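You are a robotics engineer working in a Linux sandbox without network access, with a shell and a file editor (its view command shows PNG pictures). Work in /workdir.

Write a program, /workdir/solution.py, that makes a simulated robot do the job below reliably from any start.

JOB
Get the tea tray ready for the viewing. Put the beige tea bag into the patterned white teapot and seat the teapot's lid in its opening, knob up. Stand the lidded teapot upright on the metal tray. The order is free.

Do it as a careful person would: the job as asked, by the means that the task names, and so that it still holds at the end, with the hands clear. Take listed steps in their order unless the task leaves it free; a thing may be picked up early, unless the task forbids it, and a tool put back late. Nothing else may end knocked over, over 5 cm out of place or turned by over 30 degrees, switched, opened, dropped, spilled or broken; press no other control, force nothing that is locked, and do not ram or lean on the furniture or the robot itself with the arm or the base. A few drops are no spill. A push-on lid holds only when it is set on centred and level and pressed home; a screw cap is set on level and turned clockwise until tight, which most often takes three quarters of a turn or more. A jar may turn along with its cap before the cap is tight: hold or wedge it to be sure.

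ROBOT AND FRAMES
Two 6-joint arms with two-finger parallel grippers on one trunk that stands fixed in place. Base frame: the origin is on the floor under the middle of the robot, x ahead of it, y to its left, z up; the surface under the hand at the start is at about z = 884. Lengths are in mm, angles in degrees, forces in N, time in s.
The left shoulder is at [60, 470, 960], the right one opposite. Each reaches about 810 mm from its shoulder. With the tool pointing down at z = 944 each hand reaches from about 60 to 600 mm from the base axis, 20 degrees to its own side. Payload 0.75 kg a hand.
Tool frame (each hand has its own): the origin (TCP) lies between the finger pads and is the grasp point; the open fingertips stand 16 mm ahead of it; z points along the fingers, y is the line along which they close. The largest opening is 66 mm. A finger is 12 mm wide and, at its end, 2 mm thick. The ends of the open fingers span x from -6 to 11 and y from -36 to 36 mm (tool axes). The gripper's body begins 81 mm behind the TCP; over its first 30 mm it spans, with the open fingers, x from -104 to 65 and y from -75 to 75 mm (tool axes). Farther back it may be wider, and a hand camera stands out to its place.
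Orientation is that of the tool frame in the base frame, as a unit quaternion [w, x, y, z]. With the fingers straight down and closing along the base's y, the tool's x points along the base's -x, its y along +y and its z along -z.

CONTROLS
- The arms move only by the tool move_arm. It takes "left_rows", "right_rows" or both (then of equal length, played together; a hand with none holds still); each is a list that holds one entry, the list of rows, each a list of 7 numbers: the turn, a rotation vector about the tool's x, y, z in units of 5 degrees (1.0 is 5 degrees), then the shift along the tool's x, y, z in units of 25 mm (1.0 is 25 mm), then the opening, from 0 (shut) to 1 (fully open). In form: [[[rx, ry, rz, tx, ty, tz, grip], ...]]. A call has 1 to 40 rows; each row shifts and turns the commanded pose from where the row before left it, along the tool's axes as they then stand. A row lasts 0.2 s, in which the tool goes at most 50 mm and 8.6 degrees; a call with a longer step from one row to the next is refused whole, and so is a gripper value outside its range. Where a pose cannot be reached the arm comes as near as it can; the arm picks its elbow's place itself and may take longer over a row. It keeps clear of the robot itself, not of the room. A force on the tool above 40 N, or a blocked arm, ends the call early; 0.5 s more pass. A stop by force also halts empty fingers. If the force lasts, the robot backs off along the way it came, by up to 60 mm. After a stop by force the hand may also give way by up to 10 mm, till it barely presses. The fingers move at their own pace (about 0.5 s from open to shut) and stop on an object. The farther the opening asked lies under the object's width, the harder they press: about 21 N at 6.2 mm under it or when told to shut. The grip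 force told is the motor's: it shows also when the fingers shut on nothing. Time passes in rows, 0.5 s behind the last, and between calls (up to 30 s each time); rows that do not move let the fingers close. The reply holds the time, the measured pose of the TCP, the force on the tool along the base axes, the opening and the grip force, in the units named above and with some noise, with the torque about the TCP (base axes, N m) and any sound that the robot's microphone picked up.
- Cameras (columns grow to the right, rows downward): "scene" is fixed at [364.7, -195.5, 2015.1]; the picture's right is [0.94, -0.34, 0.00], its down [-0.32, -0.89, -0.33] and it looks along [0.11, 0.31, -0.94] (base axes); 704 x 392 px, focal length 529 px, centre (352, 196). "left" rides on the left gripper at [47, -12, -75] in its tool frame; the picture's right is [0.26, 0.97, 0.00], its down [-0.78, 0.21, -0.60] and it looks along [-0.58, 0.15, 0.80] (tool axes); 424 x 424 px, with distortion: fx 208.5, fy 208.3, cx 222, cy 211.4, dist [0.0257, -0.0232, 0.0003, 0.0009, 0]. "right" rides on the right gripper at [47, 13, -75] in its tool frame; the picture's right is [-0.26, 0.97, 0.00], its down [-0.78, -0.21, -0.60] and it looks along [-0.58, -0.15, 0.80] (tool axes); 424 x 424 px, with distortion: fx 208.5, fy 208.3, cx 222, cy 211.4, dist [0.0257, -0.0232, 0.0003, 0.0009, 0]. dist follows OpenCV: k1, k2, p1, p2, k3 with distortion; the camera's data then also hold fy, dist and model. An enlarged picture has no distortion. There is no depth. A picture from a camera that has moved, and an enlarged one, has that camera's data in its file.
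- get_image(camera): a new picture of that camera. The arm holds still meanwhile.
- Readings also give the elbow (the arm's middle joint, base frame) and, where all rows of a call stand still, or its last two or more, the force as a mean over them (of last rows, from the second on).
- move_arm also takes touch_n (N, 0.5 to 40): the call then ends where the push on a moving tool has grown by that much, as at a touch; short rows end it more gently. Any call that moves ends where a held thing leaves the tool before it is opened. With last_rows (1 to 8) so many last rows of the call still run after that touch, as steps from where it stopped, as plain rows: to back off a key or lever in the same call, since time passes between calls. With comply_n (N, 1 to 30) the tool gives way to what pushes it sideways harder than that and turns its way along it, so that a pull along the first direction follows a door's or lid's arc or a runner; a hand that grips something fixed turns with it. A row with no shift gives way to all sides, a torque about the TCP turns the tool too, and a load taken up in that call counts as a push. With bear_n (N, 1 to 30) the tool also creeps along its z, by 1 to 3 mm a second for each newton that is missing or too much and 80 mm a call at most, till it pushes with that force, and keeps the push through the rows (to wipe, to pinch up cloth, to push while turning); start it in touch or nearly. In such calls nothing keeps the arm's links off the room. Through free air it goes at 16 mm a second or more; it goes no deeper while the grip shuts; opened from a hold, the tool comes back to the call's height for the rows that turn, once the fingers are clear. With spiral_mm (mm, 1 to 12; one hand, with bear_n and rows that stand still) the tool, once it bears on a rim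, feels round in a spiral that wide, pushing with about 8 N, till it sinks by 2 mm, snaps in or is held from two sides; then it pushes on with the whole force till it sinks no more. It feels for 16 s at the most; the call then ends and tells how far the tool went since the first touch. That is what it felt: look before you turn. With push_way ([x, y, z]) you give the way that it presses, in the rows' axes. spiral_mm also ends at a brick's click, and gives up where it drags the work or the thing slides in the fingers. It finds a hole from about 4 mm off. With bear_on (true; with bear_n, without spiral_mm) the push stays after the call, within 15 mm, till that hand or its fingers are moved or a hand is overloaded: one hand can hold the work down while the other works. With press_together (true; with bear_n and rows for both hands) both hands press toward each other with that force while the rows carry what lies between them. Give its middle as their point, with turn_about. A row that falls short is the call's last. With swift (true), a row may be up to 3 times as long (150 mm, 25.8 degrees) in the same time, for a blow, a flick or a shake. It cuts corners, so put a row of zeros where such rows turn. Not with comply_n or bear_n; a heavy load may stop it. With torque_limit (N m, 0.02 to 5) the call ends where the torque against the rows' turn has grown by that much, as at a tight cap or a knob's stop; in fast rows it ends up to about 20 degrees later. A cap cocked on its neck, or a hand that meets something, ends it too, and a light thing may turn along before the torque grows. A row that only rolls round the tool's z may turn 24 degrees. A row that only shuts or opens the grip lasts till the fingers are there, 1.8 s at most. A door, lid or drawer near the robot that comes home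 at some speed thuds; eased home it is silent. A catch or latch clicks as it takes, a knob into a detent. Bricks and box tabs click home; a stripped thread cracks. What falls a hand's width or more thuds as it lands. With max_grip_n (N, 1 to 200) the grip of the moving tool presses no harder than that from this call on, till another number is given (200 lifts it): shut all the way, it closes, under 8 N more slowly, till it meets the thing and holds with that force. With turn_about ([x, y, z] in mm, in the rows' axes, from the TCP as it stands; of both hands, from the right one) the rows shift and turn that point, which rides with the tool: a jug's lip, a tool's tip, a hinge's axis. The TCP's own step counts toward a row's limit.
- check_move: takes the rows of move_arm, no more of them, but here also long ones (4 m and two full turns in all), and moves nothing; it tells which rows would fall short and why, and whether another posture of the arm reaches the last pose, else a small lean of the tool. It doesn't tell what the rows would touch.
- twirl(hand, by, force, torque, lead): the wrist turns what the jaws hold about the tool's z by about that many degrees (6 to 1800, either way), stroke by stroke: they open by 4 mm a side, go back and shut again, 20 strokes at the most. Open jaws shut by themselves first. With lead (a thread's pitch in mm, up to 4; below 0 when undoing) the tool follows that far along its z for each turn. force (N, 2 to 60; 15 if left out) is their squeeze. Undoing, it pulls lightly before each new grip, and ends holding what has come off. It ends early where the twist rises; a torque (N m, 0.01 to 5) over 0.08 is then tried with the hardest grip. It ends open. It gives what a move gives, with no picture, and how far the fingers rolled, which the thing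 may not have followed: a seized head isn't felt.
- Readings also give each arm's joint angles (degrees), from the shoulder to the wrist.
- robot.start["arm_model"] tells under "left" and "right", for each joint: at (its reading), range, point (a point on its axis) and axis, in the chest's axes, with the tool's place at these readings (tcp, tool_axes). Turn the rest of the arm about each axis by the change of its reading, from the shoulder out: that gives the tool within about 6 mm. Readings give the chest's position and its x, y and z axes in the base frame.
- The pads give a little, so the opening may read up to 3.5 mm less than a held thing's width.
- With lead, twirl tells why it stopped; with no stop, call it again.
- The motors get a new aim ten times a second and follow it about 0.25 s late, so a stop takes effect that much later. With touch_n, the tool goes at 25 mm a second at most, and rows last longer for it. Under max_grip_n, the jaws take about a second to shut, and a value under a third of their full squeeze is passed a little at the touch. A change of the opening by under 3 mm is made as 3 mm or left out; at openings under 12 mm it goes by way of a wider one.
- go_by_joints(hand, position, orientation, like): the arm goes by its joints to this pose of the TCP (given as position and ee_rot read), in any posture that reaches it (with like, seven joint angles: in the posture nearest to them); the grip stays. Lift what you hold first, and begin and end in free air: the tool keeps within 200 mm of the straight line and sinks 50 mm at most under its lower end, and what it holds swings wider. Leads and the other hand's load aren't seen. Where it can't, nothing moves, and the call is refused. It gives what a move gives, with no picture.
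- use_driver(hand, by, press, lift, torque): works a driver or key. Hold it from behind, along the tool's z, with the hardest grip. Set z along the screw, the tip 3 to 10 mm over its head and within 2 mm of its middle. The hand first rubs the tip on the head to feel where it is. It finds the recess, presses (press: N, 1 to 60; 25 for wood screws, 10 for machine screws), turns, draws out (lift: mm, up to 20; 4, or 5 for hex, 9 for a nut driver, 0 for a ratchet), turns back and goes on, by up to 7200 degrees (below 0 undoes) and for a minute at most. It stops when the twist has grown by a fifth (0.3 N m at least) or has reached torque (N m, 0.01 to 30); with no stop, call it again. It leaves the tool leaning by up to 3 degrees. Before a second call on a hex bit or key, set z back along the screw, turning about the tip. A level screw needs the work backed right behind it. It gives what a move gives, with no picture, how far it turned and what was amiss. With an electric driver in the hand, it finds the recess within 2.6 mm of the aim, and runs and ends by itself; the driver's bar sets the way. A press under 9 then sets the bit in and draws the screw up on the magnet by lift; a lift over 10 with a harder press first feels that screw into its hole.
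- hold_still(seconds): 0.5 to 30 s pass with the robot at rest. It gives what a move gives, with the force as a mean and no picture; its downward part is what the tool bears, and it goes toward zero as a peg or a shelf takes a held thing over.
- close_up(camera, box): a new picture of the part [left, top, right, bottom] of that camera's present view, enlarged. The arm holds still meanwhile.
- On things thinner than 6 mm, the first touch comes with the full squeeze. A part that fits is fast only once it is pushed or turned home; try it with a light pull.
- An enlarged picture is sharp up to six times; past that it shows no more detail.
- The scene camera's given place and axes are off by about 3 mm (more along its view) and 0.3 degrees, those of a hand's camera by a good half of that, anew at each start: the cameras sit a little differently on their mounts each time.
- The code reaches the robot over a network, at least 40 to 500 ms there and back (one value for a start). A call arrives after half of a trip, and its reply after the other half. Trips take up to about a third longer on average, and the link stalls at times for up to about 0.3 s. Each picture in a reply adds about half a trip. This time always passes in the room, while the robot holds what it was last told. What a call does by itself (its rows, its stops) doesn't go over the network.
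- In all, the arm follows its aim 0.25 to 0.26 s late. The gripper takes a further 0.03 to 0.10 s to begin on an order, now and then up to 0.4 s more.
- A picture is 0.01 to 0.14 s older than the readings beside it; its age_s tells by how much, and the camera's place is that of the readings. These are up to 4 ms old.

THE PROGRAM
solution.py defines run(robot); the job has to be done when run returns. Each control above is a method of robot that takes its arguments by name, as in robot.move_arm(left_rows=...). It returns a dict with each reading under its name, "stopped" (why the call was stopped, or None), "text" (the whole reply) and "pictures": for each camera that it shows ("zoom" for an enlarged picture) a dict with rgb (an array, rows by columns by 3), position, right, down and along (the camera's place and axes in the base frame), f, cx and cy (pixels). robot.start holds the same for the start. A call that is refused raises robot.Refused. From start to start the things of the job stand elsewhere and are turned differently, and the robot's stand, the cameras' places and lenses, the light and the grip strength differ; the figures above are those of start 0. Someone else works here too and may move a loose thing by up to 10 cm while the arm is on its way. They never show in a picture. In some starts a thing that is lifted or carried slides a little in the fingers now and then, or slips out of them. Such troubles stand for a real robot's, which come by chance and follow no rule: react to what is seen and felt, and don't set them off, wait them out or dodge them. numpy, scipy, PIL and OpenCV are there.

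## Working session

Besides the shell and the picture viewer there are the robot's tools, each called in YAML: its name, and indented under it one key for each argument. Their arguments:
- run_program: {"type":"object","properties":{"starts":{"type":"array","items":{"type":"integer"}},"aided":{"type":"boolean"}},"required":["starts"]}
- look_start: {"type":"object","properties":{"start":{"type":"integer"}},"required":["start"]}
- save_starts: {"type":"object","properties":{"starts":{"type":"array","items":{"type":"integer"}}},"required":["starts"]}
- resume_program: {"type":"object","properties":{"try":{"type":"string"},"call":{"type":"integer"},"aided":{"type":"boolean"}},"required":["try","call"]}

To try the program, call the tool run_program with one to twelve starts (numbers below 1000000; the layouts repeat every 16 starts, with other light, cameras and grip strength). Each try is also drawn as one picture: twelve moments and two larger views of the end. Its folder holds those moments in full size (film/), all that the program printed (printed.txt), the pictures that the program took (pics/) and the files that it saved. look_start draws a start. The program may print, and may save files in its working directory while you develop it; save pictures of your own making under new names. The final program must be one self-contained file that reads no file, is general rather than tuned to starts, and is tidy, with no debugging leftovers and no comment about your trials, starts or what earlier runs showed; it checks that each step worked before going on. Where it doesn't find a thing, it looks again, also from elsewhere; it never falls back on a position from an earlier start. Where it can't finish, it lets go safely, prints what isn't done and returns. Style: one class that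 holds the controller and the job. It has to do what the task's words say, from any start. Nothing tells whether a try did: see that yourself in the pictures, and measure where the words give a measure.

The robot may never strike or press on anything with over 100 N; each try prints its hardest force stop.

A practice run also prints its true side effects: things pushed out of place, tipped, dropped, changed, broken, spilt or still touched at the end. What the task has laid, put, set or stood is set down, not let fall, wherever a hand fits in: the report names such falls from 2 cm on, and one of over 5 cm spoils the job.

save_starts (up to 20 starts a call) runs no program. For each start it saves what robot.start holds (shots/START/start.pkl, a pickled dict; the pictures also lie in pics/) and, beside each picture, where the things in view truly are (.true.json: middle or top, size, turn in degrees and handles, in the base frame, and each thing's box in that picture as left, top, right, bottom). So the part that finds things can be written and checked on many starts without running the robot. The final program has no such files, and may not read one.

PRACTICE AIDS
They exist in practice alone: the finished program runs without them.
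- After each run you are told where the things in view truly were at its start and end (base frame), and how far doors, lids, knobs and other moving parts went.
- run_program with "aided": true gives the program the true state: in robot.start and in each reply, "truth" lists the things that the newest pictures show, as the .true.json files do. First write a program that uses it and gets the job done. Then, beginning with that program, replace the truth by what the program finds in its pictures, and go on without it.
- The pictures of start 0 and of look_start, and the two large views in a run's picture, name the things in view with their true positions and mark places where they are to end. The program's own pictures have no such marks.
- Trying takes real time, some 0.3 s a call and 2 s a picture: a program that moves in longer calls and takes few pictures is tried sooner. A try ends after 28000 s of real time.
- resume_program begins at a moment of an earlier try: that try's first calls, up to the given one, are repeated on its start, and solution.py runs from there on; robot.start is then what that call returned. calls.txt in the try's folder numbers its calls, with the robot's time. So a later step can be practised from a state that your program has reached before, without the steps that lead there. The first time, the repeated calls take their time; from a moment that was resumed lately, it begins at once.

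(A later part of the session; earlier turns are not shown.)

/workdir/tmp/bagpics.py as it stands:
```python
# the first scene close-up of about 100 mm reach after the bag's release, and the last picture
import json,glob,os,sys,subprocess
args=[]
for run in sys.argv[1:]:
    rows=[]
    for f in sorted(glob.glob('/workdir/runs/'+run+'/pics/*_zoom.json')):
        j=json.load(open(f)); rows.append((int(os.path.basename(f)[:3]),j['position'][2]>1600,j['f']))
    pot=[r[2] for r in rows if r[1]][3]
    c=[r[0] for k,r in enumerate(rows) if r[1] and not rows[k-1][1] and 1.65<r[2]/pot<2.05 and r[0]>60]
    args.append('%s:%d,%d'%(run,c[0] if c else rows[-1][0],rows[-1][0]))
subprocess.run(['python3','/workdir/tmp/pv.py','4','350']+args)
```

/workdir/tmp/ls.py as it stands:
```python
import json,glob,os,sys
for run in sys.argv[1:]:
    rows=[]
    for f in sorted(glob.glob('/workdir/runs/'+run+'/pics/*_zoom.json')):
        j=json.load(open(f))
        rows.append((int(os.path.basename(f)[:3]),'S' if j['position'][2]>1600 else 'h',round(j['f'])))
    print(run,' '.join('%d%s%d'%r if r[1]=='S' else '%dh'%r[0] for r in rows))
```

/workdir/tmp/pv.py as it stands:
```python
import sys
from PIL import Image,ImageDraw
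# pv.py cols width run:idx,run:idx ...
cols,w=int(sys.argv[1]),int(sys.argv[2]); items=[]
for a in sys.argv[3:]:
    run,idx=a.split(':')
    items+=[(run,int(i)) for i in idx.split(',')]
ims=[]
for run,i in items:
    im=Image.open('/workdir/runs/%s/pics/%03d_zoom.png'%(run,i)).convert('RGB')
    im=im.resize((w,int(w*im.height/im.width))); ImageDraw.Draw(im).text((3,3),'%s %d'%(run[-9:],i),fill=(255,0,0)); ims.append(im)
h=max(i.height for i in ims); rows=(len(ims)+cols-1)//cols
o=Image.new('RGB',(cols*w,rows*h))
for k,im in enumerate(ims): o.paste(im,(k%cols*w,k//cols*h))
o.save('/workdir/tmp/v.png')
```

run_program:
  starts: [2024,2025,2026,2027,2028,2029,2030,2031,2032,2033,2034,2035]

```text
start 2024: the program ran to its end; ended at 349 s after 211 calls; force stops 0; side effects: none; picture: runs/046_start2024/film.png
truly, at the start (base frame, mm): tea bag middle [350.0, -20.0, 890.0]; teapot middle [328.0, 147.0, 932.0], turned 90.0 degrees; teapot lid middle [309.0, 354.0, 901.0], turned -166.0 degrees; tea tray top [562.0, 139.0, 889.0], turned -74.0 degrees; teacup middle [449.0, 246.0, 920.0], turned -74.0 degrees; teacup middle [492.0, 76.0, 920.0], turned -74.0 degrees; tea tray middle [562.0, 139.0, 893.0], turned -74.0 degrees
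truly, at the end (base frame, mm): tea bag middle [573.0, 221.0, 901.0]; teapot middle [583.0, 214.0, 936.0], turned 100.0 degrees; teapot lid middle [583.0, 216.0, 992.0], turned -125.0 degrees; tea tray top [562.0, 139.0, 889.0], turned -74.0 degrees
truly, parts that move: top island drawer slides from 0 (shut) to 424 (open) mm: 0 at the start, 0 to 0 on the way, 0 at the end
Trouble: the teapot was moved
Next: put the tea bag into the teapot
Next: seat the lid on the teapot
Next: stand the teapot on the tray
Done: the lidded teapot stands on the tray.

start 2025: the program ran to its end; ended at 252 s after 197 calls; force stops 0; side effects: none; picture: runs/046_start2025/film.png
truly, at the start (base frame, mm): tea bag middle [400.0, -70.0, 890.0]; teapot middle [328.0, 227.0, 932.0], turned -178.0 degrees; teapot lid middle [311.0, 465.0, 901.0], turned -163.0 degrees; tea tray top [626.0, 199.0, 889.0], turned -96.0 degrees; teacup middle [561.0, 340.0, 920.0], turned -96.0 degrees; teacup middle [537.0, 167.0, 920.0], turned -97.0 degrees
truly, at the end (base frame, mm): teapot middle [691.0, 311.0, 936.0], turned 112.0 degrees; teapot lid middle [691.0, 314.0, 992.0], turned 82.0 degrees; tea tray top [626.0, 199.0, 889.0], turned -96.0 degrees
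truly, parts that move: top island drawer slides from 0 (shut) to 424 (open) mm: 0 at the start, 0 to 0 on the way, 0 at the end
Next: put the tea bag into the teapot
Next: seat the lid on the teapot
Next: stand the teapot on the tray
Done: the lidded teapot stands on the tray.

start 2026: the program ran to its end; ended at 313 s after 229 calls; force stops 0; side effects: none; picture: runs/046_start2026/film.png
truly, at the start (base frame, mm): tea bag middle [350.0, -70.0, 890.0]; teapot middle [292.0, 191.0, 932.0], turned -109.0 degrees; teapot lid middle [425.0, 526.0, 901.0], turned 168.0 degrees; tea tray top [562.0, 196.0, 889.0], turned 90.0 degrees
truly, at the end (base frame, mm): tea bag middle [526.0, 110.0, 901.0]; teapot middle [525.0, 99.0, 936.0], turned -132.0 degrees; teapot lid middle [523.0, 97.0, 992.0], turned 93.0 degrees; tea tray top [562.0, 196.0, 889.0], turned 90.0 degrees
truly, parts that move: top island drawer slides from 0 (shut) to 424 (open) mm: 0 at the start, 0 to 0 on the way, 0 at the end; dishwasher door turns from 0 (shut) to 88 (open) degrees: -0 at the start, -0 to -0 on the way, -0 at the end; middle island drawer slides from 0 (shut) to 424 (open) mm: 0 at the start, 0 to 0 on the way, 0 at the end
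Next: put the tea bag into the teapot
Next: seat the lid on the teapot
Next: stand the teapot on the tray
Trouble: the teapot slides in the fingers
Next: stand the teapot on the tray
Done: the lidded teapot stands on the tray.

start 2027: the program ran to its end; ended at 305 s after 203 calls; force stops 0; side effects: none; picture: runs/046_start2027/film.png
truly, at the start (base frame, mm): tea bag middle [350.0, -20.0, 890.0]; teapot middle [335.0, 306.0, 932.0], turned -73.0 degrees; teapot lid middle [311.0, 542.0, 901.0], turned -29.0 degrees; tea tray top [627.0, 267.0, 889.0], turned -75.0 degrees; teacup middle [516.0, 376.0, 920.0], turned -75.0 degrees; teacup middle [556.0, 205.0, 920.0], turned -75.0 degrees; tea tray middle [627.0, 267.0, 893.0], turned -75.0 degrees
truly, at the end (base frame, mm): teapot middle [642.0, 356.0, 936.0], turned 116.0 degrees; teapot lid middle [639.0, 360.0, 992.0], turned 114.0 degrees; tea tray top [627.0, 267.0, 889.0], turned -75.0 degrees
Next: put the tea bag into the teapot
Next: seat the lid on the teapot
Next: stand the teapot on the tray
Next: stand the teapot on the tray
Done: the lidded teapot stands on the tray.

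start 2028: the program ran to its end; ended at 292 s after 235 calls; force stops 0; side effects: none; picture: runs/046_start2028/film.png
truly, at the start (base frame, mm): tea bag middle [400.0, -70.0, 890.0]; teapot middle [346.0, 139.0, 932.0], turned -146.0 degrees; teapot lid middle [341.0, 441.0, 901.0], turned -13.0 degrees; tea tray top [648.0, 58.0, 889.0], turned -109.0 degrees; teacup middle [614.0, 210.0, 920.0], turned -108.0 degrees; teacup middle [555.0, 45.0, 920.0], turned -109.0 degrees
truly, at the end (base frame, mm): tea bag middle [651.0, -33.0, 901.0]; teapot middle [643.0, -40.0, 936.0], turned -145.0 degrees; teapot lid middle [642.0, -41.0, 992.0], turned -64.0 degrees; tea tray top [648.0, 58.0, 889.0], turned -109.0 degrees
truly, parts that move: top island drawer slides from 0 (shut) to 424 (open) mm: 0 at the start, 0 to 0 on the way, 0 at the end; dishwasher door turns from 0 (shut) to 88 (open) degrees: -0 at the start, -0 to -0 on the way, -0 at the end; middle island drawer slides from 0 (shut) to 424 (open) mm: 0 at the start, 0 to 0 on the way, 0 at the end; tap lever turns from 0 (shut) to 50 (open) degrees: 0 at the start, 0 to 0 on the way, 0 at the end
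Next: put the tea bag into the teapot
Next: seat the lid on the teapot
Next: stand the teapot on the tray
Trouble: the teapot slides in the fingers
Next: stand the teapot on the tray
Done: the lidded teapot stands on the tray.

start 2029: the program ran to its end; ended at 277 s after 218 calls; force stops 0; side effects: none; picture: runs/046_start2029/film.png
truly, at the start (base frame, mm): tea bag middle [400.0, -20.0, 890.0]; teapot middle [430.0, 121.0, 932.0], turned 6.0 degrees; teapot lid middle [421.0, 416.0, 901.0], turned -78.0 degrees; tea tray top [713.0, 108.0, 889.0], turned 97.0 degrees
truly, at the end (base frame, mm): tea bag middle [673.0, 179.0, 901.0]; teapot middle [675.0, 185.0, 936.0], turned 123.0 degrees; teapot lid middle [674.0, 188.0, 992.0], turned 13.0 degrees; tea tray top [713.0, 108.0, 889.0], turned 97.0 degrees
truly, parts that move: top island drawer slides from 0 (shut) to 424 (open) mm: 0 at the start, 0 to 0 on the way, 0 at the end; dishwasher door turns from 0 (shut) to 88 (open) degrees: -0 at the start, -0 to -0 on the way, -0 at the end
Trouble: the teapot was moved
Next: put the tea bag into the teapot
Next: seat the lid on the teapot
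Next: stand the teapot on the tray
Next: stand the teapot on the tray
Done: the lidded teapot stands on the tray.

start 2030: the program ran to its end; ended at 269 s after 202 calls; force stops 0; side effects: none; picture: runs/046_start2030/film.png
truly, at the start (base frame, mm): tea bag middle [400.0, -20.0, 890.0]; teapot middle [351.0, 148.0, 932.0], turned 117.0 degrees; teapot lid middle [342.0, 452.0, 901.0], turned 125.0 degrees; tea tray top [653.0, 140.0, 889.0], turned 119.0 degrees
truly, at the end (base frame, mm): tea bag middle [574.0, 211.0, 901.0]; teapot middle [586.0, 202.0, 936.0], turned 121.0 degrees; teapot lid middle [585.0, 206.0, 992.0], turned 91.0 degrees; tea tray top [653.0, 140.0, 889.0], turned 119.0 degrees
truly, parts that move: top island drawer slides from 0 (shut) to 424 (open) mm: 0 at the start, 0 to 0 on the way, 0 at the end; middle island drawer slides from 0 (shut) to 424 (open) mm: 0 at the start, 0 to 0 on the way, 0 at the end
Trouble: the teapot was moved
Next: put the tea bag into the teapot
Next: seat the lid on the teapot
Next: stand the teapot on the tray
Done: the lidded teapot stands on the tray.

start 2031: the program ran to its end; ended at 237 s after 188 calls; force stops 0; side effects: none; picture: runs/046_start2031/film.png
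truly, at the start (base frame, mm): tea bag middle [350.0, -20.0, 890.0]; teapot middle [284.0, 145.0, 932.0], turned 127.0 degrees; teapot lid middle [328.0, 357.0, 901.0], turned -105.0 degrees; tea tray top [567.0, 111.0, 889.0], turned -87.0 degrees; teacup middle [481.0, 240.0, 920.0], turned -87.0 degrees; teacup middle [484.0, 66.0, 920.0], turned -88.0 degrees; tea tray middle [567.0, 111.0, 893.0], turned -87.0 degrees
truly, at the end (base frame, mm): tea bag middle [602.0, 210.0, 900.0]; teapot middle [600.0, 194.0, 936.0], turned 97.0 degrees; teapot lid middle [600.0, 197.0, 992.0], turned -173.0 degrees; tea tray top [567.0, 111.0, 889.0], turned -87.0 degrees
truly, parts that move: dishwasher door turns from 0 (shut) to 88 (open) degrees: -0 at the start, -0 to -0 on the way, -0 at the end; top island drawer slides from 0 (shut) to 424 (open) mm: 0 at the start, 0 to 0 on the way, 0 at the end; dishwasher program dial turns from 0 (shut) to 240 (open) degrees: 0 at the start, 0 to 0 on the way, 0 at the end
Next: put the tea bag into the teapot
Next: seat the lid on the teapot
Next: stand the teapot on the tray
Done: the lidded teapot stands on the tray.

start 2032: the program ran to its end; ended at 370 s after 251 calls; force stops 0; side effects: none; picture: runs/046_start2032/film.png
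truly, at the start (base frame, mm): tea bag middle [450.0, -20.0, 890.0]; teapot middle [440.0, 143.0, 932.0], turned 51.0 degrees; teapot lid middle [464.0, 381.0, 901.0], turned -86.0 degrees; tea tray top [707.0, 120.0, 889.0], turned 90.0 degrees
truly, at the end (base frame, mm): tea bag middle [667.0, 114.0, 900.0]; teapot middle [670.0, 107.0, 936.0], turned 131.0 degrees; teapot lid middle [669.0, 108.0, 992.0], turned -24.0 degrees; tea tray top [707.0, 120.0, 889.0], turned 90.0 degrees
truly, parts that move: dishwasher program dial turns from 0 (shut) to 240 (open) degrees: 0 at the start, 0 to 0 on the way, 0 at the end; top island drawer slides from 0 (shut) to 424 (open) mm: 0 at the start, 0 to 0 on the way, 0 at the end; dishwasher door turns from 0 (shut) to 88 (open) degrees: -0 at the start, -0 to -0 on the way, -0 at the end
Next: put the tea bag into the teapot
Trouble: the teapot is out of reach
Next: put the tea bag into the teapot
Next: seat the lid on the teapot
Trouble: the lid is not where it was seen
Next: seat the lid on the teapot
Next: stand the teapot on the tray
Done: the lidded teapot stands on the tray.

start 2033: the program ran to its end; ended at 413 s after 329 calls; force stops 0; side effects: none; picture: runs/046_start2033/film.png
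truly, at the start (base frame, mm): tea bag middle [400.0, -220.0, 890.0]; teapot middle [381.0, 41.0, 932.0], turned -79.0 degrees; teapot lid middle [439.0, 389.0, 901.0], turned 100.0 degrees; tea tray top [652.0, 83.0, 889.0], turned 79.0 degrees
truly, at the end (base frame, mm): tea bag middle [601.0, 17.0, 902.0]; teapot middle [602.0, 2.0, 936.0], turned -127.0 degrees; teapot lid middle [600.0, -2.0, 992.0], turned 9.0 degrees; tea tray top [652.0, 83.0, 889.0], turned 79.0 degrees
truly, parts that move: top island drawer slides from 0 (shut) to 424 (open) mm: 0 at the start, 0 to 0 on the way, 0 at the end; dishwasher door turns from 0 (shut) to 88 (open) degrees: -0 at the start, -0 to -0 on the way, -0 at the end
Next: put the tea bag into the teapot
Next: seat the lid on the teapot
Next: stand the teapot on the tray
Trouble: the teapot slides in the fingers
Next: stand the teapot on the tray
Trouble: the teapot slides in the fingers
Next: stand the teapot on the tray
Trouble: the teapot slides in the fingers
Next: stand the teapot on the tray
Done: the lidded teapot stands on the tray.

start 2034: the program ran to its end; ended at 253 s after 206 calls; force stops 0; side effects: none; picture: runs/046_start2034/film.png
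truly, at the start (base frame, mm): tea bag middle [450.0, -170.0, 890.0]; teapot middle [434.0, 64.0, 932.0], turned 72.0 degrees; teapot lid middle [419.0, 431.0, 901.0], turned -39.0 degrees; tea tray top [689.0, 216.0, 889.0], turned -92.0 degrees; teacup middle [603.0, 177.0, 920.0], turned -92.0 degrees; teacup middle [613.0, 352.0, 920.0], turned -92.0 degrees
truly, at the end (base frame, mm): tea bag middle [759.0, 129.0, 902.0]; teapot middle [740.0, 125.0, 936.0], turned 124.0 degrees; teapot lid middle [736.0, 128.0, 992.0], turned -35.0 degrees
truly, parts that move: top island drawer slides from 0 (shut) to 424 (open) mm: 0 at the start, 0 to 0 on the way, 0 at the end; dishwasher program dial turns from 0 (shut) to 240 (open) degrees: 0 at the start, 0 to 0 on the way, 0 at the end; dishwasher door turns from 0 (shut) to 88 (open) degrees: -0 at the start, -0 to -0 on the way, -0 at the end
Trouble: the teapot was moved
Next: put the tea bag into the teapot
Next: seat the lid on the teapot
Next: stand the teapot on the tray
Done: the lidded teapot stands on the tray.

start 2035: the program ran to its end; ended at 227 s after 196 calls; force stops 0; side effects: none; picture: runs/046_start2035/film.png
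truly, at the start (base frame, mm): tea bag middle [400.0, -120.0, 890.0]; teapot middle [397.0, 12.0, 932.0], turned -175.0 degrees; teapot lid middle [311.0, 235.0, 901.0], turned 136.0 degrees; tea tray top [666.0, 75.0, 889.0], turned -94.0 degrees; teacup middle [578.0, 40.0, 920.0], turned -95.0 degrees; teacup middle [596.0, 213.0, 920.0], turned -94.0 degrees
truly, at the end (base frame, mm): tea bag middle [667.0, -56.0, 901.0]; teapot middle [672.0, -42.0, 936.0], turned -148.0 degrees; teapot lid middle [671.0, -43.0, 992.0], turned 152.0 degrees; tea tray top [666.0, 75.0, 889.0], turned -94.0 degrees
truly, parts that move: dishwasher door turns from 0 (shut) to 88 (open) degrees: -0 at the start, -0 to -0 on the way, -0 at the end; top island drawer slides from 0 (shut) to 424 (open) mm: 0 at the start, 0 to 0 on the way, 0 at the end; tap lever turns from 0 (shut) to 50 (open) degrees: 0 at the start, 0 to 0 on the way, 0 at the end
Next: put the tea bag into the teapot
Next: seat the lid on the teapot
Next: stand the teapot on the tray
Trouble: the teapot slides in the fingers
Done: the lidded teapot stands on the tray.
```

```bash
cd /workdir && python3 tmp/bagpics.py 046_start2025 046_start2027 046_start2034 046_start2033 046_start2035 046_start2026 046_start2028 046_start2032; python3 tmp/ls.py 046_start2032
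```

```text
046_start2032 3S460 4S925 5S460 6S1178 9h 12h 17h 22S928 23S1178 27h 32h 37h 41S925 42S1178 43S460 44S2732 48h 50h 71h 73h 77S925 78S1178 105S925 106S1178 107S2745 108S460 109S2768 113h 115h 134h 138h 140h 141h 145h 154S2173 157h 161S925 162S1178 163S460 164S2745 167h 170h 177S925 178S1178 179S460 180S2768 183h 186h 199h 201h 211h 218h 222h 226S925 227S1178 231h 232S2312 235S2312 245h 248h 250h 252h 254h 256h 258h 261h 263h 264S702 287S925 288S1149
```

View /workdir/tmp/v.png

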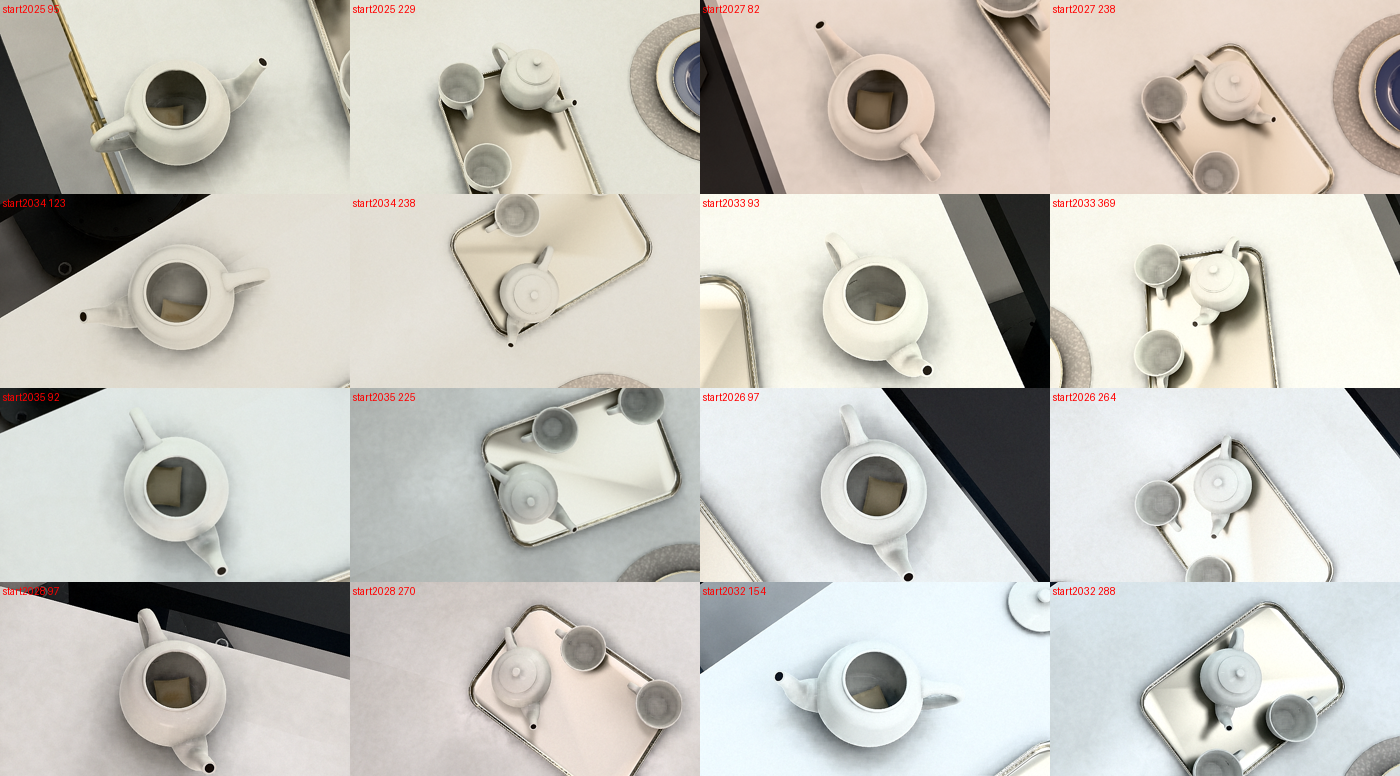

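View /workdir/runs/046_start2032/film.png

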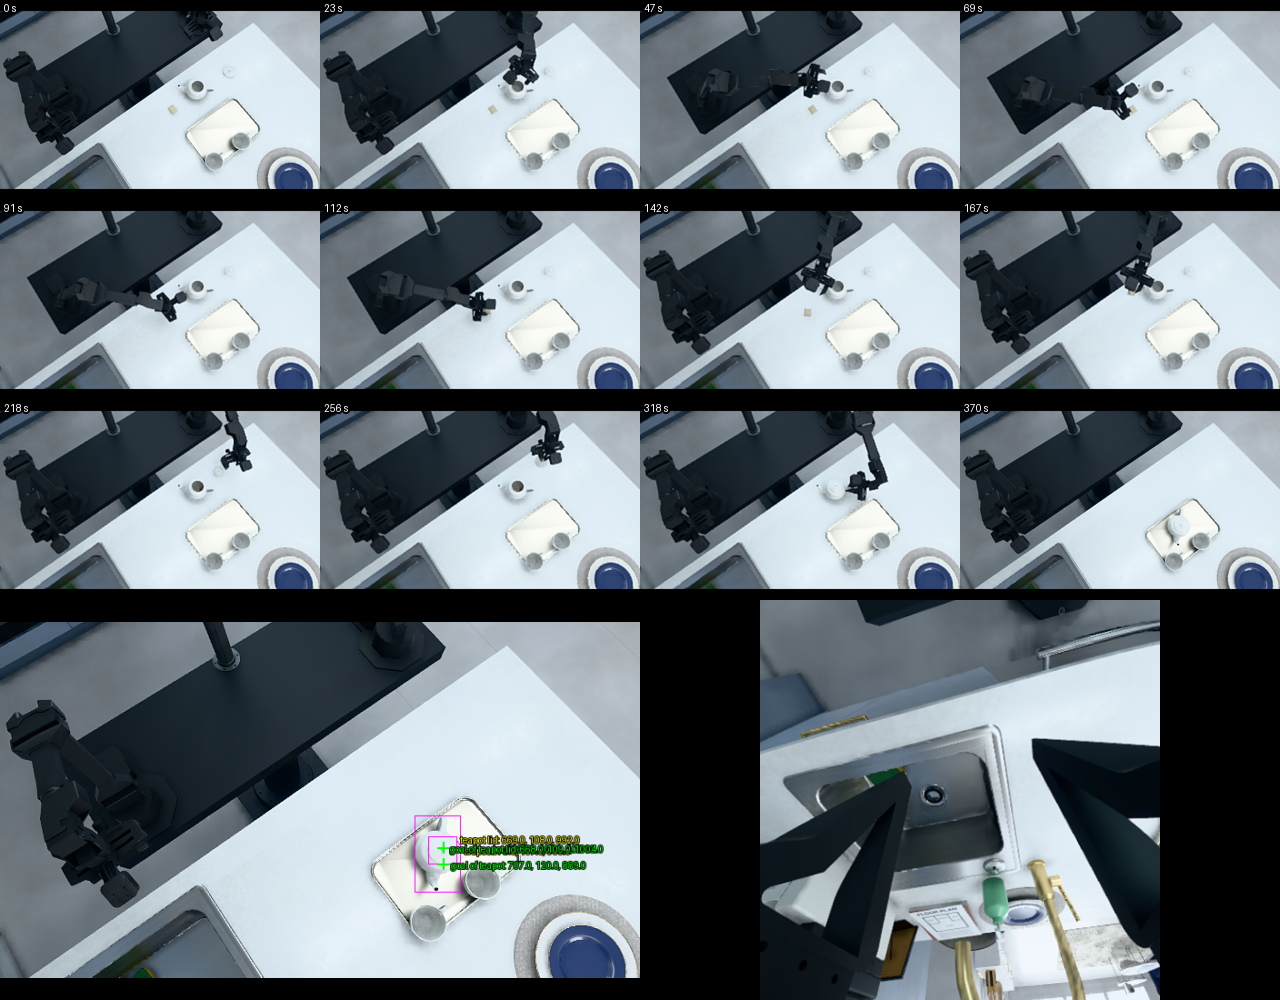

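```bash
cd /workdir && cmp solution.py runs/046_start2035/solution.py && cmp solution.py runs/045_start1012/solution.py && echo same; grep -H "Trouble" runs/04[56]_start*/printed.txt | sed 's/runs\///; s/\/printed.txt//' | cut -c1-110
```

```text
same
045_start1014:Trouble: the teapot is out of reach
045_start1017:Trouble: the teapot was moved
045_start1018:Trouble: the left arm was stopped: stopped in row 6 (left hand): the held thing left the tool; t
045_start1019:Trouble: the teapot was moved
046_start2024:Trouble: the teapot was moved
046_start2026:Trouble: the teapot slides in the fingers
046_start2028:Trouble: the teapot slides in the fingers
046_start2029:Trouble: the teapot was moved
046_start2030:Trouble: the teapot was moved
046_start2032:Trouble: the teapot is out of reach
046_start2032:Trouble: the lid is not where it was seen
046_start2033:Trouble: the teapot slides in the fingers
046_start2033:Trouble: the teapot slides in the fingers
046_start2033:Trouble: the teapot slides in the fingers
046_start2034:Trouble: the teapot was moved
046_start2035:Trouble: the teapot slides in the fingers
```

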